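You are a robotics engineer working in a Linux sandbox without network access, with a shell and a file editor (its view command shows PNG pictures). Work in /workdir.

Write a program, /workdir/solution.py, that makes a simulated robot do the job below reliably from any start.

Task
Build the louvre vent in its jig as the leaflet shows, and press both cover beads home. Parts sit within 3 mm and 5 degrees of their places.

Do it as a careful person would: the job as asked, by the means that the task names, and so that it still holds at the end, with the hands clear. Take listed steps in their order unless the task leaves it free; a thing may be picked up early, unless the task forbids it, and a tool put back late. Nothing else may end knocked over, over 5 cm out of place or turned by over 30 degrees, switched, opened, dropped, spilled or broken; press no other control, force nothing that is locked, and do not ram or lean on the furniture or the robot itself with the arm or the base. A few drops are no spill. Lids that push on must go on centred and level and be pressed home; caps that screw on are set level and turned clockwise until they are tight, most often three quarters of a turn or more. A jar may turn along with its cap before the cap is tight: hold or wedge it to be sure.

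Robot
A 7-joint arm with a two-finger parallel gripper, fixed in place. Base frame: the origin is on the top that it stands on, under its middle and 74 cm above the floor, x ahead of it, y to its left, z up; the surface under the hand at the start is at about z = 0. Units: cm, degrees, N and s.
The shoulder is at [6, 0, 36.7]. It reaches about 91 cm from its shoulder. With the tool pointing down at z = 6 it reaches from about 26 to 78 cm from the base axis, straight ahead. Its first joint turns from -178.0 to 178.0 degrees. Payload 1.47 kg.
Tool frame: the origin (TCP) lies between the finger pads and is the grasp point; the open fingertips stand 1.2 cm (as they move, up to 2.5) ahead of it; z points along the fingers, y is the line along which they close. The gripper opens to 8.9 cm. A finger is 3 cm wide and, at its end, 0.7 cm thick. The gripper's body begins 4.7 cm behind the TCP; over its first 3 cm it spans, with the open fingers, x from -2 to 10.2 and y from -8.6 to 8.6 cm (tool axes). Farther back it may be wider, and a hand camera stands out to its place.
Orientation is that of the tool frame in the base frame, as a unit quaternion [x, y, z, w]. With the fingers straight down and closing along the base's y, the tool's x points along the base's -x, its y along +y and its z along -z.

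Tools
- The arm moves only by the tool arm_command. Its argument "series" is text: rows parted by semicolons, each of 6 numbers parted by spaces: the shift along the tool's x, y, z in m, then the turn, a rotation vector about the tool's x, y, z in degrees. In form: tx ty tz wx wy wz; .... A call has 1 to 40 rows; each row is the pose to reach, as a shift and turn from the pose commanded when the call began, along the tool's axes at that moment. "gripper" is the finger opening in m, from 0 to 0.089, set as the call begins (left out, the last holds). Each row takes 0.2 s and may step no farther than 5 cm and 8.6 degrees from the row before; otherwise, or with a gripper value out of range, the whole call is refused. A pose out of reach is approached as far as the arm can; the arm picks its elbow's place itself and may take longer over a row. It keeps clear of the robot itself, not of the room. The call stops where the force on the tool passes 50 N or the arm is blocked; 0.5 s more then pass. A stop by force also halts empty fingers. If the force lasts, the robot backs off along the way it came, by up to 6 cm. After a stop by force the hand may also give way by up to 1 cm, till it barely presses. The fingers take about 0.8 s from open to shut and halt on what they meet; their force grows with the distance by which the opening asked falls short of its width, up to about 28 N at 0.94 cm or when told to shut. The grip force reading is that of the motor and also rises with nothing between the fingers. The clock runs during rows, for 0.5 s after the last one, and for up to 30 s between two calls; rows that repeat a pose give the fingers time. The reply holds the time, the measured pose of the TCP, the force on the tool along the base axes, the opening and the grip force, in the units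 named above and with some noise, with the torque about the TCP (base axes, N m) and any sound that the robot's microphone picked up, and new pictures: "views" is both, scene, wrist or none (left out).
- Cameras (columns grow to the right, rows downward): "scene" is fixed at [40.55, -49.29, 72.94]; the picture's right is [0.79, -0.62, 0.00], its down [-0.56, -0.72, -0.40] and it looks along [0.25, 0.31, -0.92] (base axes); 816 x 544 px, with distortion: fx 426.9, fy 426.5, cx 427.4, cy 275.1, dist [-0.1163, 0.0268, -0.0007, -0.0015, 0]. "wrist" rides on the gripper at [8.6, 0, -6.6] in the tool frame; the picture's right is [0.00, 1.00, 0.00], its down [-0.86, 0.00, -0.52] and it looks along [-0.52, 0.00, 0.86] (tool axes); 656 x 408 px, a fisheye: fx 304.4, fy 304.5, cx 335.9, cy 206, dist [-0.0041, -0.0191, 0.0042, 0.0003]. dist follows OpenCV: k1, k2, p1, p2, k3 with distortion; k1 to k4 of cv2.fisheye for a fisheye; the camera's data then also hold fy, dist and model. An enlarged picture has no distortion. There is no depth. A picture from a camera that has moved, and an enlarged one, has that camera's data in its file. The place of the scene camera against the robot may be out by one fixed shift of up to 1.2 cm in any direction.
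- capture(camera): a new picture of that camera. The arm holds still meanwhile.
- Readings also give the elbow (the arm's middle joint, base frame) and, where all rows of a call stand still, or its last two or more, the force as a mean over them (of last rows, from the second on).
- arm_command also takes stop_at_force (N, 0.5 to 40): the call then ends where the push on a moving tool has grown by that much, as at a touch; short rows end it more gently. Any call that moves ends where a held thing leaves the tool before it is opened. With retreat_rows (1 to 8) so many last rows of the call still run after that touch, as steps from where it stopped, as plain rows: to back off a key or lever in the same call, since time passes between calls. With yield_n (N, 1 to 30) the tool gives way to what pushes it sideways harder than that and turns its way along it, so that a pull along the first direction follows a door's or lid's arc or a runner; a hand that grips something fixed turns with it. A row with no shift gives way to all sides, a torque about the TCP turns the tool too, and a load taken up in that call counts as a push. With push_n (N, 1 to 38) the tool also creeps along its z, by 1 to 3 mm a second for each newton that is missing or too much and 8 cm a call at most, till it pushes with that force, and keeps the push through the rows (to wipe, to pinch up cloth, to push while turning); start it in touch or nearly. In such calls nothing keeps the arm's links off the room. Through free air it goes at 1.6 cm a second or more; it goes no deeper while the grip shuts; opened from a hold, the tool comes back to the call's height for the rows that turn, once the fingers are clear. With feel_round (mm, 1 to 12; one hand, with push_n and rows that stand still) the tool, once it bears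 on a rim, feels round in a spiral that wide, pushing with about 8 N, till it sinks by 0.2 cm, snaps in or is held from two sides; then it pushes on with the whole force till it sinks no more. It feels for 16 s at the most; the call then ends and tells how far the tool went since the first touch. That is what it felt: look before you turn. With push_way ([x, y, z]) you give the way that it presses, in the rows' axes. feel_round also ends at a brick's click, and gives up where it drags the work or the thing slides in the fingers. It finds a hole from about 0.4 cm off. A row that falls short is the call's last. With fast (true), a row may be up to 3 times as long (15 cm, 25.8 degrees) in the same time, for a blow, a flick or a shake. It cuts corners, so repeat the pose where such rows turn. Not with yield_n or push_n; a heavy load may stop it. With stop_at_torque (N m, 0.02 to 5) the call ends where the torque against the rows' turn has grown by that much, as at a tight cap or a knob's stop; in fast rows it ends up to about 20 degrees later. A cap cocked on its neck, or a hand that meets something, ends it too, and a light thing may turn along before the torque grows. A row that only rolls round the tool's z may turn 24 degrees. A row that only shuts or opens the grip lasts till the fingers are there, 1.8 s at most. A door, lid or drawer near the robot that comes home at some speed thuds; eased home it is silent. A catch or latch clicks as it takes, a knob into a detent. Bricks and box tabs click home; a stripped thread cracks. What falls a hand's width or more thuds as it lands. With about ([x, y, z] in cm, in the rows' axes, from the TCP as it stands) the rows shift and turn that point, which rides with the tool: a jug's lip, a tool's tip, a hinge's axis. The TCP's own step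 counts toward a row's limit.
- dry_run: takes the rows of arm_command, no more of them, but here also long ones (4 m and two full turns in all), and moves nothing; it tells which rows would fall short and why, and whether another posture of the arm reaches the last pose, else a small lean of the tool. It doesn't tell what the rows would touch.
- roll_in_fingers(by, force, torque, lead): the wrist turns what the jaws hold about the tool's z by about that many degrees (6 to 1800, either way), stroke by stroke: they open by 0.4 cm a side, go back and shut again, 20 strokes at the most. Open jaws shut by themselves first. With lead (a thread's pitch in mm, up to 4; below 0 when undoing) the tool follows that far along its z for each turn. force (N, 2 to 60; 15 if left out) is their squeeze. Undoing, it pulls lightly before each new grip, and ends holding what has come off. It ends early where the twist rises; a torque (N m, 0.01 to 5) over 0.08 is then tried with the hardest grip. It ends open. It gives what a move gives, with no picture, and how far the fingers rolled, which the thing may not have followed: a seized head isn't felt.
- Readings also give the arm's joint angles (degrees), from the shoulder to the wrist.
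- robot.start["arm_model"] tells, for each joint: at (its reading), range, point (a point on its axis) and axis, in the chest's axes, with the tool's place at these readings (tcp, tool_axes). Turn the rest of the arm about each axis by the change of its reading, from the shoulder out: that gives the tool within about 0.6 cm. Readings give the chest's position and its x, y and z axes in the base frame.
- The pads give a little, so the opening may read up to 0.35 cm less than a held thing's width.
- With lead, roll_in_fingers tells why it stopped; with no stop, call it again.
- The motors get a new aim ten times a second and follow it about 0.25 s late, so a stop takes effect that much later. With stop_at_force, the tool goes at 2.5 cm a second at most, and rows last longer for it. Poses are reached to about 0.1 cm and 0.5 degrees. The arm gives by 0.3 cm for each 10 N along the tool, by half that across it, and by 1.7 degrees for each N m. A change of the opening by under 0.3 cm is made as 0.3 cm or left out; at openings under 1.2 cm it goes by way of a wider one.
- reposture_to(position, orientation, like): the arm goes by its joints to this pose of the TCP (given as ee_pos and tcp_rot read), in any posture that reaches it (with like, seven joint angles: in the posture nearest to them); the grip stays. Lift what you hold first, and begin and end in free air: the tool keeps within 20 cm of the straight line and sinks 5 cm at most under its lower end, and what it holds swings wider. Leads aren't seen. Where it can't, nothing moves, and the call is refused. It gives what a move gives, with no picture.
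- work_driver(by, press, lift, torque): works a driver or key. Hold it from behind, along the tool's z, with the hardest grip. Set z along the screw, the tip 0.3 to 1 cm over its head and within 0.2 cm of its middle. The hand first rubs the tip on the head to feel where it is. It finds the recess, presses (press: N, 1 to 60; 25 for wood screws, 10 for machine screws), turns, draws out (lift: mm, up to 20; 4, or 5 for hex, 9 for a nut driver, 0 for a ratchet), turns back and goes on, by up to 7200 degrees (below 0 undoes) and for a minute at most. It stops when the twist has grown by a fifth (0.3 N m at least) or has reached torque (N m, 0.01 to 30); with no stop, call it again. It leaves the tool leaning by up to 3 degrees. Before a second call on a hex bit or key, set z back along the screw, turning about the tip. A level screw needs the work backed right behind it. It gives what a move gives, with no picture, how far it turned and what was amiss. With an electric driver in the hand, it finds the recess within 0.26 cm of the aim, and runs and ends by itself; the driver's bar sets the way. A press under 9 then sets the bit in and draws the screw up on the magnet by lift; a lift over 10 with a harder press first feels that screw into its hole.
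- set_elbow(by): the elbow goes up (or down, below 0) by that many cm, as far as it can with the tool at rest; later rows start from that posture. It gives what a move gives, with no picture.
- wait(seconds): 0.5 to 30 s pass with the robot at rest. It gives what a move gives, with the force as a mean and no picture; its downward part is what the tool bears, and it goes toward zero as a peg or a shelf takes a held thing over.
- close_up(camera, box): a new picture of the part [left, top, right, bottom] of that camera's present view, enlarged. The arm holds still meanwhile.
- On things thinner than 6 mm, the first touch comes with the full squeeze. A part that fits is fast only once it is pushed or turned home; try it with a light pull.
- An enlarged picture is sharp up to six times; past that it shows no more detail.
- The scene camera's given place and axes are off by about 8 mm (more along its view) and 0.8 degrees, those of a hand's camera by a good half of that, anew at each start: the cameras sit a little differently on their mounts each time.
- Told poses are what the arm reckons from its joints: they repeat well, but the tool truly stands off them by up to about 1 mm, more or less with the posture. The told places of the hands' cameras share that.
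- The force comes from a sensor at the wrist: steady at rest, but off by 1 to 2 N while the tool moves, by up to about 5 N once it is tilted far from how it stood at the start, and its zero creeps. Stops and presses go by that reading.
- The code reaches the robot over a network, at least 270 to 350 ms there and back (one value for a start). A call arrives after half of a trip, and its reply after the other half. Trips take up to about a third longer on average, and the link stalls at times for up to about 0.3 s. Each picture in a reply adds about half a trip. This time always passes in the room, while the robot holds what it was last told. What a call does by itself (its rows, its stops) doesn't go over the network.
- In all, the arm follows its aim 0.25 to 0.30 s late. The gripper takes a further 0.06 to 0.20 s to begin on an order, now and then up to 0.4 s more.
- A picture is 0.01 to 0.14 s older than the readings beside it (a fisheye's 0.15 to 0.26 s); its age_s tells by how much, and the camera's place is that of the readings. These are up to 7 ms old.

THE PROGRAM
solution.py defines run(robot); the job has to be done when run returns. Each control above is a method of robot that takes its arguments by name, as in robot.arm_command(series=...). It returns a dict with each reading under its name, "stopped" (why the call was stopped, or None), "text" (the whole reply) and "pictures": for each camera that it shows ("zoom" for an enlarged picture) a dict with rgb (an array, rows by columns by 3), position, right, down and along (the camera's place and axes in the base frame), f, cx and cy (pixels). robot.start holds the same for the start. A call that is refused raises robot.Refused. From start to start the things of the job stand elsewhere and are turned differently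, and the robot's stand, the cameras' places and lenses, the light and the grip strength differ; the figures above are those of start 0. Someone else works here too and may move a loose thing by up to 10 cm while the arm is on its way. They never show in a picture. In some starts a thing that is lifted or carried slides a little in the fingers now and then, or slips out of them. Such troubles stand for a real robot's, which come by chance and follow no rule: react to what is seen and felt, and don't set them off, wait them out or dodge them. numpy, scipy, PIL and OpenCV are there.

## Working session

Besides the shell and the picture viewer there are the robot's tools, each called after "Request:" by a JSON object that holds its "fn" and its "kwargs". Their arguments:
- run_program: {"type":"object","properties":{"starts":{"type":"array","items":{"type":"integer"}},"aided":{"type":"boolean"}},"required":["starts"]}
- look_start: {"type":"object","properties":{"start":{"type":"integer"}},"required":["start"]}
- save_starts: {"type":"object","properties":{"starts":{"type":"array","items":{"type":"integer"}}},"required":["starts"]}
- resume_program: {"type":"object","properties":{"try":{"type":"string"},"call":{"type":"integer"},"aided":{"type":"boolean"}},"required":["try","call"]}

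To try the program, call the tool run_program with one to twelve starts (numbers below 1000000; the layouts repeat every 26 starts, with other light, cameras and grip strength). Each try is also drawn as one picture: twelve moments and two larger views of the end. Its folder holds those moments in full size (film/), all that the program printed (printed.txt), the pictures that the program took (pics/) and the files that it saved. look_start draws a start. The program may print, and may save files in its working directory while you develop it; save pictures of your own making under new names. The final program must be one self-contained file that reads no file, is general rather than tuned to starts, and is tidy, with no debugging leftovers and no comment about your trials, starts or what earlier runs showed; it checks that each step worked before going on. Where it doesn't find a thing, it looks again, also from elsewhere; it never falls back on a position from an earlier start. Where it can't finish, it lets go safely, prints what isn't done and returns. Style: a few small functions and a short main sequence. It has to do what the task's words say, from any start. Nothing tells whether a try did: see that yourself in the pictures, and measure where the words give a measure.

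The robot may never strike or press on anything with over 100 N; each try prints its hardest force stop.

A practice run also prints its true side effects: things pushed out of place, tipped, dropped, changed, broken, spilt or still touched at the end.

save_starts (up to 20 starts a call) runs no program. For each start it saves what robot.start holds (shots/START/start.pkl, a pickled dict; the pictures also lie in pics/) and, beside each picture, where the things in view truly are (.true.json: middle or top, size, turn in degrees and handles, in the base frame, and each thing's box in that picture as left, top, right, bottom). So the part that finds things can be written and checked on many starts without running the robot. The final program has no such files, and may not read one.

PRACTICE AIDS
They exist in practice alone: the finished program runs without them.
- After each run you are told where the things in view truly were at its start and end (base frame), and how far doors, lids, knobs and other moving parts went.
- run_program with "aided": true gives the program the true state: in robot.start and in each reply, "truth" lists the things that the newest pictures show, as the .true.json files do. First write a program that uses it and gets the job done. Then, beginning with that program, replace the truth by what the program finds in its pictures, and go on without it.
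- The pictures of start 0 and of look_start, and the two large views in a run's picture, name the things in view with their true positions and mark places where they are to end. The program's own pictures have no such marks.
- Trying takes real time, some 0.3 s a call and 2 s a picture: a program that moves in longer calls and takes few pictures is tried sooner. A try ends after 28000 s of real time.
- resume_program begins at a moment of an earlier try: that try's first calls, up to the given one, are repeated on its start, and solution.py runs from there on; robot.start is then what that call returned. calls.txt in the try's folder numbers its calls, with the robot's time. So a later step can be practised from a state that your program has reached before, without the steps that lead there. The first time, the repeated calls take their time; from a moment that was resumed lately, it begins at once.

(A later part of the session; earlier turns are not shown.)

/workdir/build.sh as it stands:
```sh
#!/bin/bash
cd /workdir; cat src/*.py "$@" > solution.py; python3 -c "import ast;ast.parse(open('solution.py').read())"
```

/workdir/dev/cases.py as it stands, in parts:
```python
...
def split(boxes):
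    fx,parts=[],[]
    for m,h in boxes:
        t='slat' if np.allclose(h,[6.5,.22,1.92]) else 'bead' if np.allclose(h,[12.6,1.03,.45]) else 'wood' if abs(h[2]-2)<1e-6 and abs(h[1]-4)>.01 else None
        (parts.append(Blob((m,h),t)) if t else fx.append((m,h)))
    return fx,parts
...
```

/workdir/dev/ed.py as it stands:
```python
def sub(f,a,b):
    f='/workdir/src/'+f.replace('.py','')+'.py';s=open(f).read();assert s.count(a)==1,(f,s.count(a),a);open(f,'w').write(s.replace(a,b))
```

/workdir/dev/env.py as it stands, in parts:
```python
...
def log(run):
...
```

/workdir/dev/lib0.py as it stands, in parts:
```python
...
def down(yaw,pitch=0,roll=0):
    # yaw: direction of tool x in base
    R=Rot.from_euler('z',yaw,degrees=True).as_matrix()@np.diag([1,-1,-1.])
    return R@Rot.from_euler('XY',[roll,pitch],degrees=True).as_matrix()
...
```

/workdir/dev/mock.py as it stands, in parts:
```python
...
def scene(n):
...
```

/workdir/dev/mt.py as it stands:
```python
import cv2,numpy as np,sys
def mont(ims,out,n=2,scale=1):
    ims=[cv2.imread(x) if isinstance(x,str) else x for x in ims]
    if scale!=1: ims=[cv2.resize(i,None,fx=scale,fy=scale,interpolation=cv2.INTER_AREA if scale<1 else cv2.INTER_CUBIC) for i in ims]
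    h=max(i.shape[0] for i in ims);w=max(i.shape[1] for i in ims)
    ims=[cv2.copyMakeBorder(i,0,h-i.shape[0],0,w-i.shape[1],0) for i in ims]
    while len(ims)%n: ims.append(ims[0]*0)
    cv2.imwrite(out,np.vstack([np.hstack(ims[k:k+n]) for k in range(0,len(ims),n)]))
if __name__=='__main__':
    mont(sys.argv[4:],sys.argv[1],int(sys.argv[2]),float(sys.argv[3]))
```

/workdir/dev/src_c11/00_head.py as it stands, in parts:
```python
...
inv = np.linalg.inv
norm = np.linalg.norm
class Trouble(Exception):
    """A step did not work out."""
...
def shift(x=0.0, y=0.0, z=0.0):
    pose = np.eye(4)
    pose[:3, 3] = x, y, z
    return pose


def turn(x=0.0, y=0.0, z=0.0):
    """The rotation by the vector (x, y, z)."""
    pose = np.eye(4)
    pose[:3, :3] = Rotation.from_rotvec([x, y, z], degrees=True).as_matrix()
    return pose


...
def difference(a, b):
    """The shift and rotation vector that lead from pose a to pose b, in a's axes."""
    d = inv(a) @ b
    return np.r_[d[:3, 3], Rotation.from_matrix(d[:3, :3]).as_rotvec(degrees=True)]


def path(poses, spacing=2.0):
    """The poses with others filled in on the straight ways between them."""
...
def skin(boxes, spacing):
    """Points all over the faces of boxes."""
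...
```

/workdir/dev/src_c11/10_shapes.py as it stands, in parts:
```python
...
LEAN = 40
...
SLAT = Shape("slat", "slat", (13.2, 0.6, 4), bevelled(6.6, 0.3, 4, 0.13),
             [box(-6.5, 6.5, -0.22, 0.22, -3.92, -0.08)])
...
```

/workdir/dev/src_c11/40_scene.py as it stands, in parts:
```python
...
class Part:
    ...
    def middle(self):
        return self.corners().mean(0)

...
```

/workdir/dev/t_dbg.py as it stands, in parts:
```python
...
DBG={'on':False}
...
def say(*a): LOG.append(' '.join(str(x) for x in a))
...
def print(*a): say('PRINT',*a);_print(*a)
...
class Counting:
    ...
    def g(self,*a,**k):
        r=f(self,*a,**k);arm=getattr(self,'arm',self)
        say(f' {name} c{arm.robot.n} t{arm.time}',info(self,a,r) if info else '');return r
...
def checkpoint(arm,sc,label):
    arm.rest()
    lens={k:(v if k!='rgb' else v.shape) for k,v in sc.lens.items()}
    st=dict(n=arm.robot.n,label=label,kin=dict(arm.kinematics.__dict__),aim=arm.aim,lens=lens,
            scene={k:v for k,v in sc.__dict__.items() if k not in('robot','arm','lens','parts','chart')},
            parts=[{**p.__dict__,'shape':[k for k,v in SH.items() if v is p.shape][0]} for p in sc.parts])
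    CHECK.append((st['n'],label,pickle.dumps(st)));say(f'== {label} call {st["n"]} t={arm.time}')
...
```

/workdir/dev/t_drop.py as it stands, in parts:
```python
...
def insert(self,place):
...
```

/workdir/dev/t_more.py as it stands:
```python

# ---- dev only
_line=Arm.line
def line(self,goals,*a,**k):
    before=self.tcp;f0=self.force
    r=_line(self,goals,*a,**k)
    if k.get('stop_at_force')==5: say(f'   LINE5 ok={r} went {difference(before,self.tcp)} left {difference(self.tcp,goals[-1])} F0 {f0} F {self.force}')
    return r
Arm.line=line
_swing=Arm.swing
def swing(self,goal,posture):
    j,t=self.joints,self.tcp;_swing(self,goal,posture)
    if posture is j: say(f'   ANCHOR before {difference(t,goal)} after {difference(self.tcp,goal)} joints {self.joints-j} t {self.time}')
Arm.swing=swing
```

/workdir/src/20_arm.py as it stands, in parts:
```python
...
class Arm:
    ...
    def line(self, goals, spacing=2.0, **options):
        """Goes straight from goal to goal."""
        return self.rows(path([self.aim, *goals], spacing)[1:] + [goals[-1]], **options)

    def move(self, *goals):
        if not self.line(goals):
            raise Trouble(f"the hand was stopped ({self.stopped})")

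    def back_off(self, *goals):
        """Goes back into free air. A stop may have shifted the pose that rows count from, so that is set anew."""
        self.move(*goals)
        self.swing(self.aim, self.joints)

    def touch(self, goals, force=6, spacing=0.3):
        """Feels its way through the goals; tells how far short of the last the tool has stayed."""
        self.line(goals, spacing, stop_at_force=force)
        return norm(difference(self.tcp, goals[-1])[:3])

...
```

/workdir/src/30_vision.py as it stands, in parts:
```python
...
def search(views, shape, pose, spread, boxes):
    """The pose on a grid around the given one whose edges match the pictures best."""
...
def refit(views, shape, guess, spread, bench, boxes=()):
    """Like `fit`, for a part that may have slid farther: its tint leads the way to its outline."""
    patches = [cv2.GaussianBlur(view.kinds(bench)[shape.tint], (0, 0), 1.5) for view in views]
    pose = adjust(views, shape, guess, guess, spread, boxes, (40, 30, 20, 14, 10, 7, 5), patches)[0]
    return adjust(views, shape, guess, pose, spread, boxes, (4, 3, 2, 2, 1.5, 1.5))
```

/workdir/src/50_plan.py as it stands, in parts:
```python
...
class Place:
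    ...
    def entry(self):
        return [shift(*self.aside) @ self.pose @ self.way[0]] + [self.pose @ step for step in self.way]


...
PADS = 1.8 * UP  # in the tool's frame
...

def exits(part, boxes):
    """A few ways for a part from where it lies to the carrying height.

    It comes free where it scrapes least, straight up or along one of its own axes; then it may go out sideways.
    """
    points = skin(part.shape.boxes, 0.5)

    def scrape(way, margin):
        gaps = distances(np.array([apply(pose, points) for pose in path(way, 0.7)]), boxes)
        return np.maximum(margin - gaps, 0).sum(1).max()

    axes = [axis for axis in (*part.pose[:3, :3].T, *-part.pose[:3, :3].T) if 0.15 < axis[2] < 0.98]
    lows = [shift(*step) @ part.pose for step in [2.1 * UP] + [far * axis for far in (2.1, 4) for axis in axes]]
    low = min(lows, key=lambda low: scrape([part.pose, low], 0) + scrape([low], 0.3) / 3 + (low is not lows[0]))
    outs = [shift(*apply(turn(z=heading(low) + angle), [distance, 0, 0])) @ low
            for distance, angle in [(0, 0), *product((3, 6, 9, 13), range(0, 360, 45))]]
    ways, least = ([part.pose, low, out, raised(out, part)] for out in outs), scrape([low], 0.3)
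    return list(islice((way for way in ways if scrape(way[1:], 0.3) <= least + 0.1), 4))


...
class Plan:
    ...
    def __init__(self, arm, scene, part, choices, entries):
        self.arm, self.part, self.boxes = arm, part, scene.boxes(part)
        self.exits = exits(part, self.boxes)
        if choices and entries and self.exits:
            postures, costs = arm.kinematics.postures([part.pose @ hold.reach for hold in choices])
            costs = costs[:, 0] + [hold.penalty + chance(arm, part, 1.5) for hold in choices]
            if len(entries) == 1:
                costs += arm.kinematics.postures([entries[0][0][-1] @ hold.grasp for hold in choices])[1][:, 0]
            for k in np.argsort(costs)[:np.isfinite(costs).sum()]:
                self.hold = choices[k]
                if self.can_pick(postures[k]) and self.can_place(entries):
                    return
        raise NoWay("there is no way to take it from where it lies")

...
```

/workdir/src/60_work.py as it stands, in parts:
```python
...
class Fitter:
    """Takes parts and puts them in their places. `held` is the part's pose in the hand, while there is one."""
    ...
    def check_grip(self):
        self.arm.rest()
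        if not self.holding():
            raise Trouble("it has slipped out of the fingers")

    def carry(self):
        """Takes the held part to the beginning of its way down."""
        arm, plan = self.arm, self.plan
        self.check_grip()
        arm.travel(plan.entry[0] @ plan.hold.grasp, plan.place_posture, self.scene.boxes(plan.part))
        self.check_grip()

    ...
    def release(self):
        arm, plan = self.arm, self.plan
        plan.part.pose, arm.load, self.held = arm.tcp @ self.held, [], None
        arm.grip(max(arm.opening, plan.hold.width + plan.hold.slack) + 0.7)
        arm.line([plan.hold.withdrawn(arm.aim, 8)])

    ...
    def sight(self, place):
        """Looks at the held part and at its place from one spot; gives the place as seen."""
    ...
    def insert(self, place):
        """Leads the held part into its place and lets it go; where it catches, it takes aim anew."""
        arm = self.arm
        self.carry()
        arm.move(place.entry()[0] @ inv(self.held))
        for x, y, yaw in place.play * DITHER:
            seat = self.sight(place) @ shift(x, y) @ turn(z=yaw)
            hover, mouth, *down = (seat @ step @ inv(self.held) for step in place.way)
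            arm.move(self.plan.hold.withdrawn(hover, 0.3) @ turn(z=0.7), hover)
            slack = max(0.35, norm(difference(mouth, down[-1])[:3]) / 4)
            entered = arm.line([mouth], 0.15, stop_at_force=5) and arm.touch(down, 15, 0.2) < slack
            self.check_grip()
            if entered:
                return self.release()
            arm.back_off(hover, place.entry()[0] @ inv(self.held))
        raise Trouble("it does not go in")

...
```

```bash
cd /workdir && cat src/30_vision.py | sed -n 1,175p; cat dev/env.py; cat dev/b3.py
```

```text
# ---------------------------------------------------------------- pictures

TINTS = {"bench": (0, 0.005), "grey": (0.4, 0.028), "slat": (0.77, -0.019), "wood": (1.1, 0.013),
         "bead": (0.75, 0.12), "other": (0.3, -0.14)}


def camera_pose(picture):
    pose = shift(*picture["position"])
    axes = np.transpose([picture["right"], picture["down"], picture["along"]])
    pose[:3, :3] = Rotation.from_matrix(axes).as_matrix()
    return pose


def sample(image, pixels):
    """The image's values at an array of pixel positions."""
    flat = pixels.reshape(len(pixels), -1, 2).astype(np.float32)
    values = cv2.remap(image, flat, None, cv2.INTER_LINEAR, borderMode=cv2.BORDER_CONSTANT)
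    return values.reshape(*pixels.shape[:-1], -1)


class View:
    """A picture without distortion. The camera's true place is its told one times `error`."""

    def __init__(self, picture, error, blockers):
        self.told, self.error, self.blockers = camera_pose(picture), error, blockers
        self.f, self.centre = picture["f"], np.array([picture["cx"], picture["cy"]])
        self.image = np.log(cv2.GaussianBlur(picture["rgb"].astype(np.float32), (0, 0), 0.9) + 12)
        self.size = np.array(self.image.shape[1::-1])

    def pose(self):
        return self.told @ self.error

    def project(self, points, nudge=np.eye(4)):
        seen = apply(inv(self.pose() @ nudge), points)
        return self.f * seen[..., :2] / np.maximum(seen[..., 2:], 0.1) + self.centre

    def tint(self):
        """Each pixel's warmth and redness, which hardly change with the light: shade is only a little warmer."""
        red, green, blue = cv2.split(np.log(np.exp(self.image) - 8))
        return np.dstack([red - blue + 0.09 * green, red - green - 0.43 * (red - blue)])

    def kinds(self, bench):
        """For each pixel how much it looks like each tint."""
        tint = self.tint() - np.float32(bench)
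        tint[..., 0] = np.clip(tint[..., 0], 0, 1.1)
        odds = [np.exp(-0.5 * (((tint - np.float32(mean)) / np.float32([0.1, 0.019])) ** 2).sum(2))
                for mean in TINTS.values()]
        return dict(zip(TINTS, np.array(odds) / (sum(odds) + 1e-15)))

    def free(self):
        """A mask that is 0 where the robot or the leaflet is in the way."""
        mask = np.ones(self.image.shape[:2], np.uint8)
        for block in moved(np.eye(4), self.blockers, 0.7):
            self.paint(mask, skin([block], 3), 0)
        return mask[..., None]

    def paint(self, canvas, points, value):
        """Fills the outline of the points on a canvas that spans the picture."""
        points = points[apply(inv(self.pose()), points)[:, 2] > 3]
        if len(points):
            pixels = 8 * self.project(points) * len(canvas) / self.size[1]
            cv2.fillConvexPoly(canvas, cv2.convexHull(pixels.astype(np.int32)), value, shift=3)
        return canvas

    def directions(self, blur):
        """The edges' directions, with their angles doubled so that their sign drops out."""
        x, y = (cv2.Sobel(self.image, cv2.CV_32F, k, 1 - k, scale=1 / 8) for k in (1, 0))
        field = np.dstack([(x * x - y * y).sum(2), 2 * (x * y).sum(2)])
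        field /= (x * x + y * y).sum(2, keepdims=True) + 0.05 ** 2
        return cv2.GaussianBlur(field, (0, 0), blur)

    def edges(self, shape, pose, boxes):
        """The shape's edge points in sight, their normals in the picture, and how surely each shows."""
        points, along, *faces = shape.samples.transpose(1, 0, 2)
        eye = self.pose()[:3, 3]
        ray = unit(apply(inv(pose), eye) - points)
        one, two = ((face * ray).sum(1) for face in faces)
        fold = (faces[0] * faces[1]).sum(1)
        end_grain = np.minimum(abs(faces[0][:, 0]), abs(faces[1][:, 0])) > 0.6
        inner = (np.minimum(one, two) > 0.05) & (fold < 0.999)
        smooth = inner & ((fold > 0.9) | end_grain)
        pixels = self.project(apply(pose, points))
        run = self.project(apply(pose, points + along)) - pixels
        seen = (np.maximum(one, two) > 0.05) & ~smooth & (abs(pixels - self.size / 2) < self.size / 2 - 6).all(1)
        seen &= np.diff(np.cumsum(seen * norm(run, axis=1)) // 3, prepend=0) > 0
        seen[seen] = ~hidden(eye, apply(pose, points[seen] + 0.03 * (faces[0] + faces[1])[seen]),
                             self.blockers + boxes + moved(pose, shape.boxes))
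        normals = unit(run[:, ::-1] * [1, -1] + 1e-12)
        outward = self.project(apply(pose, points + 0.05 * (faces[0] + faces[1]))) - pixels
        normals[(normals * outward).sum(1) < 0] *= -1
        return points[seen], normals[seen], np.where(inner[seen], 0.15, 1)

    def nearest_edges(self, pixels, normals, reach, patch=None):
        """How far along each normal the likeliest edge lies, and how clear it is (0 to 1).

        With a `patch`, a picture of where some tint is, only the way out of that counts as an edge.
        """
        steps = np.arange(-np.ceil(2 * reach) - 2, np.ceil(2 * reach) + 3)
        lines = pixels[:, None] + steps[:, None] * normals[:, None]
        aside = 1.5 * normals[:, None, ::-1] * [1, -1]
        image = self.image if patch is None else patch
        profile = sum(sample(image, np.clip(lines + k * aside, 0, self.size - 1)) for k in (-1, 0, 1))
        slope = np.gradient(profile, axis=1) / 3
        slope = norm(slope if patch is None else np.minimum(slope, 0), axis=2)
        left, middle, right = slope[:, :-2], slope[:, 1:-1], slope[:, 2:]
        clear = np.where((middle > left) & (middle >= right), middle ** 2 / (middle ** 2 + 0.04 ** 2), 0)
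        best = np.arange(len(pixels)), (clear * np.exp(-0.5 * (steps[1:-1] / reach) ** 2)).argmax(1)
        bend = np.minimum(left[best] + right[best] - 2 * middle[best], -1e-6)
        return steps[1:-1][best[1]] + np.clip((left[best] - right[best]) / bend / 2, -1, 1), clear[best]


# ---------------------------------------------------------------- finding things roughly

CELL = 0.5
ROLLS = (0, 0, 45, 90, 90, -45)


def bench_tint(views):
    """The tint of the bench, which is the bluest of the large things in sight."""
    tints = np.vstack([view.tint()[:400:4, ::4].reshape(-1, 2) for view in views])
    return np.median(tints[abs(tints[:, 0] - np.percentile(tints[:, 0], 15)) < 0.13], 0)


class Chart:
    """The tints of a square of the bench as the views show them from above."""

    def __init__(self, views, bench, middle, reach):
        steps = np.arange(-reach, reach, CELL)
        self.places = np.dstack(np.meshgrid(middle[0] + steps, middle[1] + steps))
        self.views = views
        self.kinds = [np.dstack([*view.kinds(bench).values()]) * view.free() for view in views]

    def layer(self, height):
        points = np.dstack([self.places, np.full(self.places.shape[:2], height)])
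        total = sum(sample(kinds, view.project(points)) for view, kinds in zip(self.views, self.kinds))
        return dict(zip(TINTS, cv2.split(total / (total.sum(2, keepdims=True) + 0.2))))

    def best(self, tint, length, width, height, taken=()):
        """The best match for a rectangle of that tint on the blue bench: its score and pose."""
        layer = self.layer(height)
        inside = layer[tint] - layer["bench"]
        for pose, size in taken:
            local = (self.places - pose[:2, 3]) @ unit(pose[:2, :2].T).T
            inside[(abs(local) < np.array(size[:2]) / 2 + 0.6).all(2)] = -0.3
        around = np.minimum(layer["bench"] * 2, 1) - layer["other"]
        count = int(np.hypot(length + 6, width + 6) / CELL / 2)
        grid = CELL * np.dstack(np.meshgrid(*[np.arange(-count, count + 1)] * 2))
        matches = []
        for angle in range(0, 180, 3):
            local = abs(grid @ turn(z=angle)[:2, :2]) - (length / 2, width / 2)
            core, near = (np.clip(0.5 + (out - local) / CELL, 0, 1).prod(2) for out in (0, 2))
            score = (cv2.filter2D(inside, -1, core / core.sum(), borderType=cv2.BORDER_CONSTANT) + 0.5 *
                     cv2.filter2D(around, -1, (near - core) / (near - core).sum(), borderType=cv2.BORDER_CONSTANT))
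            cell = np.unravel_index(score.argmax(), score.shape)
            matches.append((score[cell], shift(*self.places[cell], height) @ turn(z=angle)))
        return max(matches, key=lambda match: match[0])


class Backdrop:
    """A coarse grid of a view's rays: how far each goes among the known things, and its `worth`,
    which tells how much its pixel speaks for (1) or against (-1) a part of some tint before these."""

    def __init__(self, view, bench, tint, fixtures, parts, count=64):
        grid = np.indices((count, count)).reshape(2, -1)[::-1].T
        pixels = (grid + 0.5) * view.size / count - 0.5
        rays = view.pose()[:3, :3] @ unit(np.c_[pixels - view.centre, np.full(len(grid), view.f)]).T
        self.eye, self.rays = np.float32(view.pose()[:3, 3]), np.float32(rays)
        self.depth = np.float32(free_run(self.eye, rays, fixtures + moved(np.eye(4), view.blockers, 0.5)))
        self.cell = np.float32(self.eye[2] * view.size[0] / count / view.f)
        kinds = {name: cv2.resize(kind, (count, count), interpolation=cv2.INTER_AREA).ravel()
                 for name, kind in view.kinds(bench).items()}
        warm = kinds["slat"] + kinds["wood"] + kinds["bead"]
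        expected = 1 - warm
import sys,zlib,pickle,glob,json,time
for _f in sorted(glob.glob('/workdir/src/*.py')): exec(compile(open(_f).read(),_f,'exec'))
sys.path.insert(0,'/workdir/dev')
from mt import mont
np.set_printoptions(precision=2,suppress=True,linewidth=170)
def bgr(view): return np.clip(np.exp(view.image)-12,0,255).astype(np.uint8)[:,:,::-1].copy()
def draw(view,items,boxes=(),scale=1):
    im=cv2.resize(bgr(view),None,fx=scale,fy=scale,interpolation=cv2.INTER_CUBIC)
    for shape,pose in items:
        other=[b for s,p in items if p is not pose for b in moved(p,s.boxes)]
        pts,n,_=view.edges(shape,pose,list(boxes)+other)
        if not len(pts): continue
        px=view.project(apply(pose,pts));gap,cl=view.nearest_edges(px,n,1.5)
        for p,g,c in zip(px,gap,cl):
            q=(p+.5)*scale-.5
            cv2.circle(im,(int(q[0]*16),int(q[1]*16)),10,(0,255,0) if c>.15 and abs(g)<1.5 else (0,0,255),-1,cv2.LINE_AA,4)
    return im
def truth(start):
    T=[]
    for f in glob.glob(f'/workdir/shots/{start%26}/pics/*.true.json'):
        for t in json.load(open(f))['things']:
            if not any(u['centre']==t['centre'] for u in T): T.append(t)
    return T
def unplain(o,err):
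    if isinstance(o,dict) and o.get('isview'):
        v=View.__new__(View);v.__dict__.update(o);v.image=v.image.astype(np.float32)
        if err is not None: v.error=err
        return v
    if isinstance(o,dict): return {k:unplain(v,err) for k,v in o.items()}
    if isinstance(o,(list,tuple)): return [unplain(v,err) for v in o]
    return o
def load(run,share=True):
    return unplain(pickle.load(open(f'/workdir/runs/{run}/log.pkl','rb')),np.eye(4) if share else None)
from functools import cached_property
class LazyView(View):
    @cached_property
    def image(s): return np.log(cv2.imdecode(s.png,cv2.IMREAD_UNCHANGED).astype(np.float32)+12)
def log(run):
    f=glob.glob(f'/workdir/runs/{run}*/log.pkl')[0];L=pickle.load(open(f,'rb'));V=[]
    for d in L['views']:
        v=LazyView.__new__(LazyView);v.__dict__.update({k:x for k,x in d.items() if k!='image'});v.png=d['image'];V.append(v)
    L['views']=V
    for f in L['fits']:
        if f['shape']=='group':
            s=Shape('group',None,JIG.size,[],f['sboxes']);s.samples=f['samples'] if not isinstance(f['samples'],bytes) else np.frombuffer(zlib.decompress(f['samples']),np.float32).reshape(-1,4,3)
        else: s={'side':SIDES.get(f['hand'],PLAIN_SIDE),'end':END,'bead':BEAD,'slat':SLAT,'jig':JIG,'leaflet':LEAFLET}[f['shape']]
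        f['S']=s;f['V']=[V[k] for k in f['views']]
    return L
def over(L,n,scale=1,last=None):
    v=L['views'][n];fs=[f for f in L['fits'] if n in f['views']]
    if last: fs=fs[-last:]
    im=cv2.resize(bgr(v),None,fx=scale,fy=scale,interpolation=cv2.INTER_CUBIC)
    for f in fs:
        pts,nn,_=v.edges(f['S'],f['pose'],f['boxes'])
        if not len(pts): continue
        px=v.project(apply(f['pose'],pts));gap,cl=v.nearest_edges(px,nn,1.5)
        for p,g,c in zip(px,gap,cl):
            q=(p+.5)*scale-.5
            cv2.circle(im,(int(q[0]*16),int(q[1]*16)),12,(0,255,0) if c>.15 and abs(g)<1.5 else (0,0,255),-1,cv2.LINE_AA,4)
    cv2.putText(im,str(n),(5,20),0,.7,(0,255,255),2)
    return im
exec(open('/workdir/dev/env.py').read())
L=log(sys.argv[1]);ims=[]
for k in map(int,sys.argv[2:]):
    f=L['fits'][k];v=f['V'][0]
    ims.append(np.vstack([cv2.resize(bgr(v),None,fx=2,fy=2,interpolation=cv2.INTER_CUBIC)[330:980,520:780],draw(v,[(f['S'],f['pose'])],scale=2)[330:980,520:780]]))
mont(ims,'/workdir/pics/m.png',len(ims))
```

```bash
cd /workdir && sed -n 175,291p src/30_vision.py; cat > dev/s5.py <<'EOF'
import re,glob,sys,numpy as np
from collections import defaultdict
D=defaultdict(list)
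for f in sorted(glob.glob('/workdir/runs/0[23]*/log.txt')):
    if int(f.split('/')[-2][:3])<24: continue
    L=[l for l in open(f) if 'fit#' not in l and 'STOP' not in l and 'LINE5' not in l and 'HEARD' not in l];kind=None;k=0
    for i,l in enumerate(L):
        if l.startswith('=='):
            kind=l.split()[1]
        if l.startswith(' sight') and L[i+1].startswith(' touch') and L[i+2].startswith(' grip'):
            left=float(re.search(r'left (\S+)',L[i+1]).group(1))
            nxt=[x for x in L[i+2:i+8] if 'deviation' in x or 'PRINT' in x][:1]
            D[kind].append((left,(nxt[0].split()[-1][:5] if nxt else '?'),f.split('/')[-2]))
for k,v in D.items(): print(k,len(v),sorted(v)[::-1][:14])
EOF
python3 dev/s5.py
```

```text
        expected = 1 - warm
        for part in parts:
            before = free_run(self.eye, rays, moved(part.pose, part.shape.boxes, 0.2)) < self.depth
            expected[before] = (warm + kinds[part.shape.tint])[before] / 2
            self.depth = np.minimum(self.depth, np.float32(free_run(self.eye, rays, part.boxes())))
        self.worth, self.ends = (warm + kinds[tint]) / 2 - expected, self.eye + (self.rays * self.depth).T

    def covered(self, shape, middles):
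        """For each pose of the shape's middle, the worth of what it covers, in square centimetres."""
        enter, leave = passage(self.eye, self.rays, np.float32(middles), np.float32(shape.size / 2 - 0.03))
        cover = np.clip(0.5 + (np.minimum(leave, self.depth) - enter) / (2 * self.cell), 0, 1)
        return cover @ self.worth * self.cell ** 2


def scattered(poses, spread, random):
    """The poses, each shifted and turned at random."""
    steps = spread * random.normal(size=(len(poses), 6))
    nudges = np.tile(np.eye(4), (len(poses), 1, 1))
    nudges[:, :3, :3], nudges[:, :3, 3] = Rotation.from_rotvec(steps[:, 3:], degrees=True).as_matrix(), steps[:, :3]
    return poses @ nudges


def covering(backdrops, shape, middles):
    return np.mean([backdrop.covered(shape, middles) for backdrop in backdrops], 0)


def match_outline(backdrops, shape, last, random, brood=288):
    """The poses in which the shape's outline suits the backdrops best, bred from its last one and random ones."""
    spots = np.vstack([backdrop.ends[backdrop.worth > 0.3] for backdrop in backdrops])
    if len(spots) < 20:
        return []
    stances = [turn(x=roll) for roll in ROLLS] + [shift(z=shape.size[0] / 2 - 2) @ turn(y=90)] * 2
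    middles = np.array([shift(*spot + UP * random.uniform(0.3, 2.5)) @ turn(z=random.uniform(0, 180)) @ stance
                        for stance in stances for spot in random.choice(spots, brood // 3)])
    spread = np.array([shape.size[0] / 6, 1, 1, 20, 6, 8])
    middles = np.vstack([middles, scattered([last @ shift(z=-shape.size[2] / 2)] * 24, spread / 3, random)])
    scores = covering(backdrops, shape, middles)
    for scale, kept in zip(np.geomspace(1, 0.07, 20), np.repeat([48, 24, 12, 6, 3], 4)):
        changed = random.random((brood, 6)) < 0.5
        changed[::brood // kept] = False
        middles = scattered(np.repeat(middles[np.argsort(-scores)[:kept]], brood // kept, 0),
                            scale * spread * changed, random)
        scores = covering(backdrops, shape, middles)
        best = scores.reshape(kept, -1).argmax(1) + np.arange(0, brood, brood // kept)
        middles, scores = middles[best], scores[best]
    return [middles[k] @ shift(z=shape.size[2] / 2) for k in np.argsort(-scores) if scores[k] > 4]


# ---------------------------------------------------------------- fitting edges

def rates(view, pose, points, with_camera=False):
    """How the points move in the picture with the six (or twelve) unknowns of a fit."""
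    here = view.project(apply(pose, points))
    nudges = [offset(0.01 * axis) for axis in np.eye(6)]
    there = [view.project(apply(pose @ nudge, points)) for nudge in nudges]
    there += [view.project(apply(pose, points), nudge) for nudge in nudges if with_camera]
    return here, (np.array(there) - here) / 0.01


def search(views, shape, pose, spread, boxes):
    """The pose on a grid around the given one whose edges match the pictures best."""
    chosen = np.argsort(np.array(spread) * [1, 1, 1, 0.02, *[shape.size[0] / 150] * 2])[-3:]
    grid = np.zeros((15 ** 3, 6))
    grid[:, chosen] = list(product(np.linspace(-2, 2, 15), repeat=3))
    score, edges = -0.004 * (grid ** 2).sum(1), [view.edges(shape, pose, boxes) for view in views]
    for view, (points, normals, _) in zip(views, edges):
        if len(points) > 20:
            every = 1 + len(points) // 400
            here, change = rates(view, pose, points[::every])
            x, y = normals[::every].T
            step = norm(change, axis=2).mean(1) * spread * 4 / 14
            field = view.directions(max(1.0, 0.5 * step.max()))
            found = sample(field, here + np.tensordot(grid * spread, change, 1))
            match = (found * np.c_[x * x - y * y, 2 * x * y]).sum(2).mean(1)
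            score += match / max(match.max(), 0.02) * len(points) / sum(len(seen[0]) for seen in edges)
    return pose @ offset(grid[score.argmax()] * spread)


def adjust(views, shape, guess, pose, spread, boxes, reaches, patches=None):
    """Draws the shape's edges from a pose onto those that lie within the reaches (pixels) of them."""
    firmness = 1 / np.array(spread) ** 2
    for reach in reaches:
        slack = np.r_[difference(guess, pose), difference(np.eye(4), views[0].error)][:len(firmness)]
        matrix, pull, found, sought = np.diag(firmness), -firmness * slack, 0, 10
        for view, patch in zip(views, patches or [None] * len(views)):
            points, normals, sure = view.edges(shape, pose, list(boxes))
            if len(points):
                here, change = rates(view, pose, points, len(firmness) > 6)
                gap, clear = view.nearest_edges(here, normals, reach, patch)
                across, weight = (change * normals).sum(2), 0.2 * clear / (1 + (2 * gap / reach) ** 2) ** 2
                if patches:
                    weight *= (sure == 1) * (3 / reach) ** 2
                matrix += (across * weight) @ across.T
                pull += (across * weight) @ gap
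                found, sought = found + sure @ ((clear > 0.15) & (abs(gap) < 1.5)), sought + sure.sum()
        step = np.linalg.solve(matrix, pull)
        pose = pose @ offset(step[:6])
        if len(step) > 6:
            views[0].error[:] = views[0].error @ offset(step[6:])
    return pose, found / sought


def fit(views, shape, guess, spread, boxes=(), camera_spread=()):
    """Fits a shape's edges to the views. Gives its pose and the share of the edges found.

    `spread` tells how far the guess may be off. With `camera_spread`, the camera's error,
    which the views share, is corrected as well.
    """
    pose = search(views, shape, guess, spread, list(boxes))
    return adjust(views, shape, guess, pose, [*spread, *camera_spread], boxes, (5, 4, 3, 2, 2, 1.5, 1.5))


def refit(views, shape, guess, spread, bench, boxes=()):
    """Like `fit`, for a part that may have slid farther: its tint leads the way to its outline."""
    patches = [cv2.GaussianBlur(view.kinds(bench)[shape.tint], (0, 0), 1.5) for view in views]
    pose = adjust(views, shape, guess, guess, spread, boxes, (40, 30, 20, 14, 10, 7, 5), patches)[0]
    return adjust(views, shape, guess, pose, spread, boxes, (4, 3, 2, 2, 1.5, 1.5))
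side 58 [(0.29, '0.050', '030_start131'), (0.28, '0.019', '031_start139'), (0.25, '0.020', '031_start78'), (0.24, '0.029', '030_start131'), (0.23, '0.045', '026_start119'), (0.22, '0.017', '025_start78'), (0.22, '-0.01', '031_start139'), (0.21, '-0.02', '025_start81'), (0.2, '0.121', '030_start132'), (0.19, '0.013', '025_start91'), (0.18, '0.134', '026_start106'), (0.17, '0.118', '025_start87'), (0.16, '0.057', '025_start103'), (0.15, '0.103', '028_start132')]
end 58 [(0.15, '0.037', '030_start131'), (0.14, '0.034', '031_start139'), (0.12, '0.127', '026_start109'), (0.1, '0.055', '025_start87'), (0.08, '0.089', '026_start114'), (0.08, '0.071', '025_start81'), (0.08, '0.065', '026_start119'), (0.08, '0.047', '028_start133'), (0.08, '-0.01', '025_start78'), (0.07, '0.096', '031_start103'), (0.07, '0.095', '025_start78'), (0.07, '0.072', '025_start94'), (0.07, '0.071', '025_start99'), (0.07, '0.058', '025_start92')]
slat 172 [(0.94, 'place', '031_start103'), (0.81, '0.473', '031_start78'), (0.4, '0.089', '026_start126'), (0.38, '0.106', '026_start114'), (0.36, '0.083', '031_start78'), (0.34, 'place', '031_start78'), (0.34, '0.103', '031_start99'), (0.32, '0.069', '031_start78'), (0.31, '0.079', '031_start99'), (0.3, '0.079', '025_start91'), (0.29, '0.133', '031_start139'), (0.29, '-0.00', '025_start87'), (0.27, '0.068', '028_start132'), (0.26, '0.056', '030_start132')]
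bead 56 [(0.33, '0.046', '028_start133'), (0.13, '0.139', '025_start103'), (0.13, '-0.06', '025_start82'), (0.11, '0.132', '025_start91'), (0.09, '-0.16', '026_start114'), (0.09, '-0.10', '031_start78'), (0.09, '-0.07', '026_start105'), (0.08, '-0.16', '028_start132'), (0.08, '-0.10', '028_start132'), (0.08, '-0.08', '025_start94'), (0.07, '0.099', '026_start112'), (0.07, '0.092', '025_start103'), (0.07, '0.083', '026_start106'), (0.07, '0.047', '025_start87')]
None 1 [(0.14, 'home.', '029_start133')]
```

```bash
cd /workdir && cat > dev/b5.py <<'EOF'
exec(open('/workdir/dev/env.py').read())
for run in sys.argv[1:]:
    L=log(run);F=L['fits']
    for k,f in enumerate(F):
        if f['shape']=='slat' and len(f['views'])==1 and np.allclose(f['spread'][3:5],[3,3]) and np.allclose(F[k-1]['spread'][3:5],[3,3]):
            v=f['V'][0];tcp=v.tcp;plan=inv(tcp)@f['guess'];out=[]
            old=max(g['share'] for g in F[k-3:k+1])
            for a in range(-24,25,8):
                pose,share=refit([v],SLAT,tcp@shift(*PADS)@turn(y=a)@shift(*-PADS)@plan,f['spread'],L['bench'])
                d=difference(plan,inv(tcp)@pose);out.append((share,d[4],a))
            b=max(out)
            print(run,k,v.n,f'old {old:.2f} best {b[0]:.2f} pitch {b[1]:.1f}',' '.join(f'{s:.2f}/{p:.0f}' for s,p,a in out), '<<<' if b[0]>old+.005 and abs(b[1])>3 else '')
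EOF
time python3 dev/b5.py 031_start103 031_start78 | cut -c1-150
```

```text
031_start103 158 65 old 0.79 best 0.80 pitch -0.1 0.50/-23 0.56/-15 0.74/-6 0.80/-0 0.70/6 0.74/12 0.54/22 
031_start103 163 66 old 0.85 best 0.85 pitch -0.3 0.48/-23 0.55/-14 0.81/-5 0.85/-0 0.70/6 0.74/13 0.61/21 
031_start103 168 67 old 0.78 best 0.77 pitch -0.1 0.45/-23 0.57/-13 0.73/-6 0.77/-0 0.70/5 0.71/13 0.53/22 
031_start103 184 70 old 0.83 best 0.83 pitch 0.0 0.50/-23 0.62/-15 0.77/-6 0.83/0 0.77/6 0.74/13 0.52/22 
031_start103 189 71 old 0.65 best 0.74 pitch -24.3 0.74/-24 0.68/-15 0.64/-9 0.65/-2 0.53/6 0.45/15 0.31/22 <<<
031_start103 194 72 old 0.69 best 0.72 pitch -23.7 0.72/-24 0.69/-16 0.62/-9 0.66/-1 0.58/6 0.45/15 0.31/23 <<<
031_start103 199 73 old 0.68 best 0.71 pitch -15.4 0.69/-24 0.71/-15 0.66/-9 0.67/-2 0.53/6 0.45/14 0.38/22 <<<
031_start103 215 78 old 0.81 best 0.79 pitch 0.6 0.43/-23 0.52/-15 0.74/-6 0.79/1 0.77/6 0.72/13 0.53/22 
031_start103 246 103 old 0.87 best 0.86 pitch 0.0 0.51/-23 0.59/-14 0.80/-5 0.86/0 0.81/6 0.73/13 0.62/21 
031_start103 259 107 old 0.83 best 0.82 pitch -0.6 0.57/24 0.61/13 0.81/3 0.82/-1 0.75/-7 0.74/-14 0.59/-21 
031_start103 272 111 old 0.84 best 0.84 pitch -0.5 0.53/24 0.53/14 0.81/4 0.84/-1 0.76/-7 0.69/-14 0.56/-21 
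031_start103 291 115 old 0.82 best 0.79 pitch -5.9 0.41/23 0.54/15 0.75/4 0.79/-2 0.79/-6 0.59/-14 0.58/-22 
031_start103 304 119 old 0.86 best 0.86 pitch 0.2 0.55/-23 0.57/-15 0.77/-5 0.86/0 0.82/6 0.68/13 0.54/22 
031_start103 317 123 old 0.84 best 0.85 pitch 0.8 0.52/-23 0.58/-14 0.80/-6 0.85/1 0.83/5 0.69/13 0.52/22 
031_start103 324 125 old 0.86 best 0.86 pitch -0.0 0.48/-23 0.55/-15 0.83/-4 0.86/-0 0.79/7 0.75/13 0.60/21 
031_start103 345 132 old 0.82 best 0.82 pitch -1.7 0.39/24 0.54/14 0.75/4 0.82/-2 0.80/-7 0.73/-14 0.60/-22 
031_start103 364 136 old 0.86 best 0.85 pitch 0.9 0.51/-23 0.51/-15 0.79/-6 0.85/1 0.83/6 0.75/13 0.55/22 
031_start103 377 140 old 0.86 best 0.83 pitch 1.3 0.43/-24 0.54/-14 0.78/-5 0.83/1 0.83/7 0.78/13 0.60/22 
031_start103 390 144 old 0.82 best 0.81 pitch -1.6 0.37/23 0.51/15 0.77/4 0.81/-2 0.79/-7 0.77/-15 0.58/-22 
031_start103 397 146 old 0.84 best 0.84 pitch 0.9 0.52/-23 0.57/-15 0.79/-6 0.84/1 0.84/5 0.68/13 0.56/22 
031_start103 410 150 old 0.77 best 0.77 pitch -7.0 0.44/24 0.60/15 0.70/5 0.72/-1 0.77/-7 0.69/-14 0.69/-21 
031_start103 459 170 old 0.80 best 0.80 pitch -0.3 0.51/-23 0.61/-15 0.75/-6 0.80/-0 0.75/5 0.67/13 0.50/22 
031_start78 115 53 old 0.81 best 0.79 pitch -0.2 0.57/-23 0.66/-14 0.76/-5 0.79/-0 0.75/5 0.72/12 0.62/21 
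031_start78 137 58 old 0.80 best 0.80 pitch 1.2 0.39/-24 0.52/-15 0.69/-7 0.80/1 0.76/8 0.70/15 0.76/24 
031_start78 149 62 old 0.71 best 0.72 pitch 2.4 0.55/-23 0.59/-15 0.63/-6 0.72/2 0.69/9 0.68/14 0.56/22 
031_start78 154 63 old 0.77 best 0.71 pitch 22.9 0.57/-24 0.46/-15 0.57/-8 0.67/3 0.64/11 0.67/15 0.71/23 
031_start78 159 64 old 0.82 best 0.74 pitch 5.6 0.55/-23 0.67/-15 0.74/-7 0.74/-0 0.74/6 0.58/13 0.62/21 
031_start78 198 75 old 0.78 best 0.77 pitch 0.4 0.57/-22 0.67/-14 0.75/-6 0.77/0 0.75/4 0.64/13 0.61/21 
031_start78 203 76 old 0.80 best 0.79 pitch -6.8 0.57/-22 0.67/-14 0.79/-7 0.78/0 0.76/4 0.62/13 0.59/21 
031_start78 208 77 old 0.80 best 0.79 pitch 0.3 0.56/-22 0.66/-14 0.77/-6 0.79/0 0.77/4 0.59/13 0.58/21 
031_start78 224 80 old 0.83 best 0.84 pitch 0.4 0.56/-22 0.70/-14 0.77/-6 0.84/0 0.79/4 0.71/12 0.55/22 
031_start78 229 81 old 0.75 best 0.84 pitch -16.3 0.83/-23 0.84/-16 0.79/-12 0.69/-3 0.61/5 0.47/14 0.45/21 <<<
031_start78 234 82 old 0.81 best 0.84 pitch -22.9 0.84/-23 0.82/-16 0.75/-11 0.75/-3 0.66/5 0.53/15 0.44/22 <<<
031_start78 253 88 old 0.83 best 0.83 pitch 0.4 0.59/-22 0.69/-14 0.77/-6 0.83/0 0.75/5 0.79/12 0.60/21 
031_start78 258 89 old 0.83 best 0.84 pitch 0.4 0.56/-23 0.69/-14 0.79/-6 0.84/0 0.75/5 0.78/12 0.62/22 
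031_start78 263 90 old 0.79 best 0.80 pitch 5.4 0.58/-23 0.68/-14 0.76/-6 0.77/0 0.80/5 0.68/12 0.60/21 <<<
031_start78 281 96 old 0.90 best 0.90 pitch 0.1 0.61/22 0.76/14 0.85/5 0.90/0 0.88/-4 0.67/-13 0.58/-23 
031_start78 286 97 old 0.90 best 0.90 pitch 0.2 0.52/22 0.74/14 0.84/5 0.90/0 0.86/-4 0.64/-13 0.60/-22 
031_start78 291 98 old 0.90 best 0.89 pitch 0.1 0.50/22 0.72/14 0.85/5 0.89/0 0.88/-4 0.65/-13 0.60/-23 
031_start78 301 101 old 0.76 best 0.80 pitch 6.9 0.66/-22 0.64/-14 0.73/-7 0.76/0 0.80/7 0.68/13 0.62/21 <<<
031_start78 306 102 old 0.76 best 0.78 pitch 6.5 0.59/-22 0.63/-14 0.73/-7 0.75/0 0.78/7 0.67/13 0.65/21 <<<
031_start78 311 103 old 0.75 best 0.78 pitch 6.8 0.61/-22 0.61/-15 0.73/-6 0.75/-0 0.78/7 0.70/12 0.64/21 <<<
031_start78 321 106 old 0.89 best 0.89 pitch 0.0 0.51/22 0.72/14 0.85/5 0.89/0 0.88/-4 0.63/-13 0.62/-23 
031_start78 326 107 old 0.89 best 0.88 pitch -0.1 0.48/22 0.74/14 0.83/5 0.88/-0 0.87/-4 0.64/-13 0.61/-23 
031_start78 331 108 old 0.90 best 0.89 pitch -0.1 0.52/22 0.76/14 0.82/6 0.89/-0 0.87/-4 0.64/-13 0.68/-23 
031_start78 341 111 old 0.89 best 0.90 pitch -0.4 0.72/22 0.72/14 0.84/5 0.90/-0 0.84/-5 0.68/-13 0.67/-22 
031_start78 346 112 old 0.89 best 0.88 pitch -0.2 0.65/22 0.67/14 0.87/5 0.88/-0 0.85/-5 0.72/-13 0.58/-23 
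031_start78 351 113 old 0.90 best 0.88 pitch -0.6 0.63/22 0.58/14 0.86/5 0.88/-1 0.84/-5 0.74/-13 0.64/-23 
real	0m38.287s
user	0m37.312s
sys	0m1.119s
```

```bash
cd /workdir && cp -r src dev/src_c12 && cat dev/ed.py dev/res.sh && cat > /tmp/e.py <<'EOF'
import sys;sys.path.insert(0,'/workdir/dev')
from ed import sub
sub('60_work','''            slack = max(0.35, norm(difference(mouth, down[-1])[:3]) / 4)
            entered = arm.line([mouth], 0.15, stop_at_force=5) and arm.touch(down, 15, 0.2) < slack
            self.check_grip()
            if entered:
                return self.release()
            arm.back_off(hover, place.entry()[0] @ inv(self.held))
''','''            short = depth = norm(difference(mouth, down[-1])[:3])
            if arm.touch([mouth], 5, 0.15) < 0.18 and not arm.stopped:
                short = arm.touch(down, 15, 0.2)
            self.check_grip()
            if short < min(depth, max(0.35, depth / 7)):
                return self.release()
            arm.back_off(hover, place.entry()[0] @ inv(self.held))
            if self.plan.part.shape is SLAT and short < depth - 0.5:
                raise Trouble("it has stuck halfway and may have turned in the fingers")
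''')
sub('50_plan','''def exits(part, boxes):
    """A few ways for a part from where it lies to the carrying height.

    It comes free where it scrapes least, straight up or along one of its own axes; then it may go out sideways.
    """
    points = skin(part.shape.boxes, 0.5)
''','''def exits(scene, part):
    """A few ways for a part from where it lies to the carrying height.

    It comes free where it scrapes least, straight up or along one of its own axes; then it may go out sideways.
    A slat that may be in a groove is drawn out along that.
    """
    points, boxes, groove = skin(part.shape.boxes, 0.5), scene.boxes(part), scene.jig @ turn(y=LEAN)
''')
sub('50_plan','''    low = min(lows, key=''','''    in_vent = norm(part.middle() - scene.jig[:3, 3]) < 12
    if part.shape is SLAT and in_vent and abs(part.pose[:3, 1] @ groove[:3, 0]) > 0.95:
        lows = [shift(*4.5 * groove[:3, 2]) @ part.pose]
    low = min(lows, key=''')
sub('50_plan','self.exits = exits(part, self.boxes)','self.exits = exits(scene, part)')
EOF
python3 /tmp/e.py && grep -n "exits(" src/*.py dev/*.py | head; cat dev/t_drop.py
```

```text
def sub(f,a,b):
    f='/workdir/src/'+f.replace('.py','')+'.py';s=open(f).read();assert s.count(a)==1,(f,s.count(a),a);open(f,'w').write(s.replace(a,b))
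#!/bin/bash
# res.sh RUNPREFIX CALL tail...
cd /workdir; python3 - "$1" "$2" > /tmp/resume.py <<'P'
import sys,glob,pickle,base64,zlib
L=pickle.load(open(glob.glob(f'/workdir/runs/{sys.argv[1]}*/log.pkl')[0],'rb'))
c=[c for c in L['check'] if c[0]==int(sys.argv[2])][0]
print('RESUME=%r'%base64.b64encode(zlib.compress(c[2])))
P
shift 2; ./build.sh dev/t_dbg.py /tmp/resume.py "$@"
src/50_plan.py:137:def exits(scene, part):
src/50_plan.py:182:        self.exits = exits(scene, part)
dev/p4.py:9:    ex=list(islice(exits(part,f['boxes']),4));print(k,part.name,apply(J,part.middle()).round(1),'exits',[(J[:3,:3]@(e[1]-e[0])[:3,3]).round(1).tolist() for e in ex],f'{time.time()-t0:.1f}s')
dev/sol_015.py:879:def exits(part, boxes):
dev/sol_015.py:906:        ways = list(islice(exits(part, self.boxes), 4))
dev/solution_027.py:1209:def exits(part, boxes):
dev/solution_027.py:1250:        self.exits = exits(part, self.boxes)

# ---- dev only: drops parts on purpose somewhere along the carry
CHANCE={'side':.4,'end':.5,'slat':.6,'bead':.5}
_insert=Fitter.insert
RNG,DONE=[],set()
def insert(self,place):
    arm,sc,plan=self.arm,self.scene,self.plan;part=plan.part
    if not RNG: RNG.append(np.random.default_rng(int(sc.lens['f']*1000)))
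    rng=RNG[0];key=(part.name,DBG[part.name])
    if key in DONE or rng.uniform()>CHANCE[part.name]: DONE.add(key);return _insert(self,place)
    DONE.add(key);self.check_grip()
    route=arm.route(plan.place_posture,sc.boxes(part));qs=[q for a,b in zip(route,route[1:]) for q in between(a,b,3)]
    k=int(rng.uniform()**1.3*len(qs))
    for q in qs[12:k:12]+[qs[k]]: arm.swing(arm.kinematics.forward(q[None])[0][0],q)
    arm.grip(plan.hold.width+2);arm.grip(0);say('DROPPED',part.name,round(k/len(qs),2),(inv(sc.jig)@arm.tcp@self.held)[:3,3])
    raise Trouble('dropped on purpose')
Fitter.insert=insert
```

```bash
cd /workdir && cat > /tmp/e.py <<'EOF'
import sys;sys.path.insert(0,'/workdir/dev')
from ed import sub
sub('60_work','short = depth = norm(difference(mouth, down[-1])[:3])','depth, short = norm(difference(mouth, down[-1])[:3]), np.inf')
sub('60_work','short < min(depth, max(0.35, depth / 7))','short < max(0.35, depth / 7)')
EOF
python3 /tmp/e.py; cat > dev/t_wedge.py <<'EOF'

# ---- dev only: each slat's first insertion is botched on purpose
_insert2=Fitter.insert
DONE2=set()
def insert2(self,place):
    arm,part=self.arm,self.plan.part;k=DBG[part.name]
    if part.shape is not SLAT or k in DONE2: return _insert2(self,place)
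    DONE2.add(k);self.carry();arm.move(place.entry()[0]@inv(self.held))
    seat=self.sight(place)@shift((.4,-.4,.4,-.4,.4,-.4)[k-1],0)
    hover,mouth,*down=(seat@step@inv(self.held) for step in place.way)
    arm.move(hover);left=arm.touch([mouth,*down],15,.2);say('BOTCHED',k,round(left,2))
    if k in (3,6):
        arm.back_off(hover,place.entry()[0]@inv(self.held));return _insert2(self,place)
    self.release()
Fitter.insert=insert2
_exits=exits
def exits(scene,part):
    r=_exits(scene,part)
    if r and part.shape is SLAT and part.state=='loose': say('EXIT',(inv(scene.jig)@r[0][1])[:3,3]-(inv(scene.jig)@r[0][0])[:3,3],'dot %.2f'%(part.pose[:3,1]@(scene.jig@turn(y=LEAN))[:3,0]))
    return r
EOF
dev/res.sh 031_start103 388 dev/t_more.py dev/t_wedge.py
```

```text
(no output)
```

Request:
{"fn": "resume_program", "kwargs": {"try": "031_start103", "call": 388}}

```text
start 103: the program ran to its end; ended at 731 s after 1 calls; force stops 0; side effects: none; picture: runs/032_start103/film.png
truly, at the start (base frame, cm): louvre slat middle [63.1, -6.5, 2.5], turned -45.0 degrees; louvre slat middle [65.6, -9.0, 2.5], turned -45.0 degrees; louvre slat middle [68.1, -11.5, 2.5], turned -45.0 degrees; louvre slat middle [70.5, -13.9, 2.5], turned -45.0 degrees; louvre slat middle [73.0, -16.4, 2.5], turned -45.0 degrees; louvre slat middle [75.5, -18.9, 2.5], turned -45.0 degrees; louvre side middle [24.5, 7.6, 2.0], turned 67.0 degrees; louvre end middle [76.7, -32.0, 2.0], turned 154.0 degrees; louvre side middle [22.4, 23.9, 2.0], turned 52.0 degrees; louvre end middle [58.7, -27.7, 2.0], turned 109.0 degrees; cover bead middle [23.8, 32.7, 1.2], turned 45.0 degrees; cover bead middle [14.1, 39.9, 1.0], turned -161.0 degrees; leaflet middle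 [54.2, 27.6, 13.3], turned -45.0 degrees
truly, at the end (base frame, cm): louvre slat middle [63.1, -6.5, 2.5], turned -45.0 degrees; louvre slat middle [65.6, -9.0, 2.5], turned -45.0 degrees; louvre slat middle [68.1, -11.5, 2.5], turned -45.0 degrees; louvre slat middle [70.5, -13.9, 2.5], turned -45.0 degrees; louvre slat middle [73.0, -16.4, 2.5], turned -45.0 degrees; louvre slat middle [75.5, -18.9, 2.5], turned -45.0 degrees; louvre side middle [39.2, 0.3, 2.8], turned -45.0 degrees; louvre end middle [36.3, 13.2, 2.8], turned -45.0 degrees; louvre side middle [49.3, 10.3, 2.8], turned -45.0 degrees; louvre end middle [52.1, -2.6, 2.8], turned 135.0 degrees; cover bead middle [23.8, 32.7, 1.2], turned 45.0 degrees; cover bead middle [14.1, 39.9, 1.0], turned -161.0 degrees; leaflet middle [54.2, 27.6, 13.3], turned -45.0 degrees
Traceback (most recent call last):
  File "solution.py", line 1795, in run
    try: _run(Counting(robot))
         ~~~~^^^^^^^^^^^^^^^^^
  File "solution.py", line 1695, in run
    build(scene, fitter)
    ~~~~~^^^^^^^^^^^^^^^
  File "solution.py", line 1681, in build
    fitter.build_in(scene.named("slat"), lambda _: slat_place(sides, x))
    ~~~~~~~~~~~~~~~^^^^^^^^^^^^^^^^^^^^^^^^^^^^^^^^^^^^^^^^^^^^^^^^^^^^^
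  File "solution.py", line 1776, in build_in
    if k>sum(p.state=='built in' for p in parts): checkpoint(self.arm,self.scene,name);_build_in(self,parts,*a)
                                                  ~~~~~~~~~~^^^^^^^^^^^^^^^^^^^^^^^^^^
  File "solution.py", line 1772, in checkpoint
    CHECK.append((st['n'],label,pickle.dumps(st)));say(f'== {label} call {st["n"]} t={arm.time}')
                                ~~~~~~~~~~~~^^^^
AttributeError: Can't get local object 'sinit.<locals>.<lambda>'
```

```bash
cd /workdir && sed -i "s/k not in('robot','arm','lens','parts','chart')/k not in('robot','arm','lens','parts','chart','survey')/" dev/t_dbg.py && dev/res.sh 031_start103 388 dev/t_more.py dev/t_wedge.py
```

```text
(no output)
```

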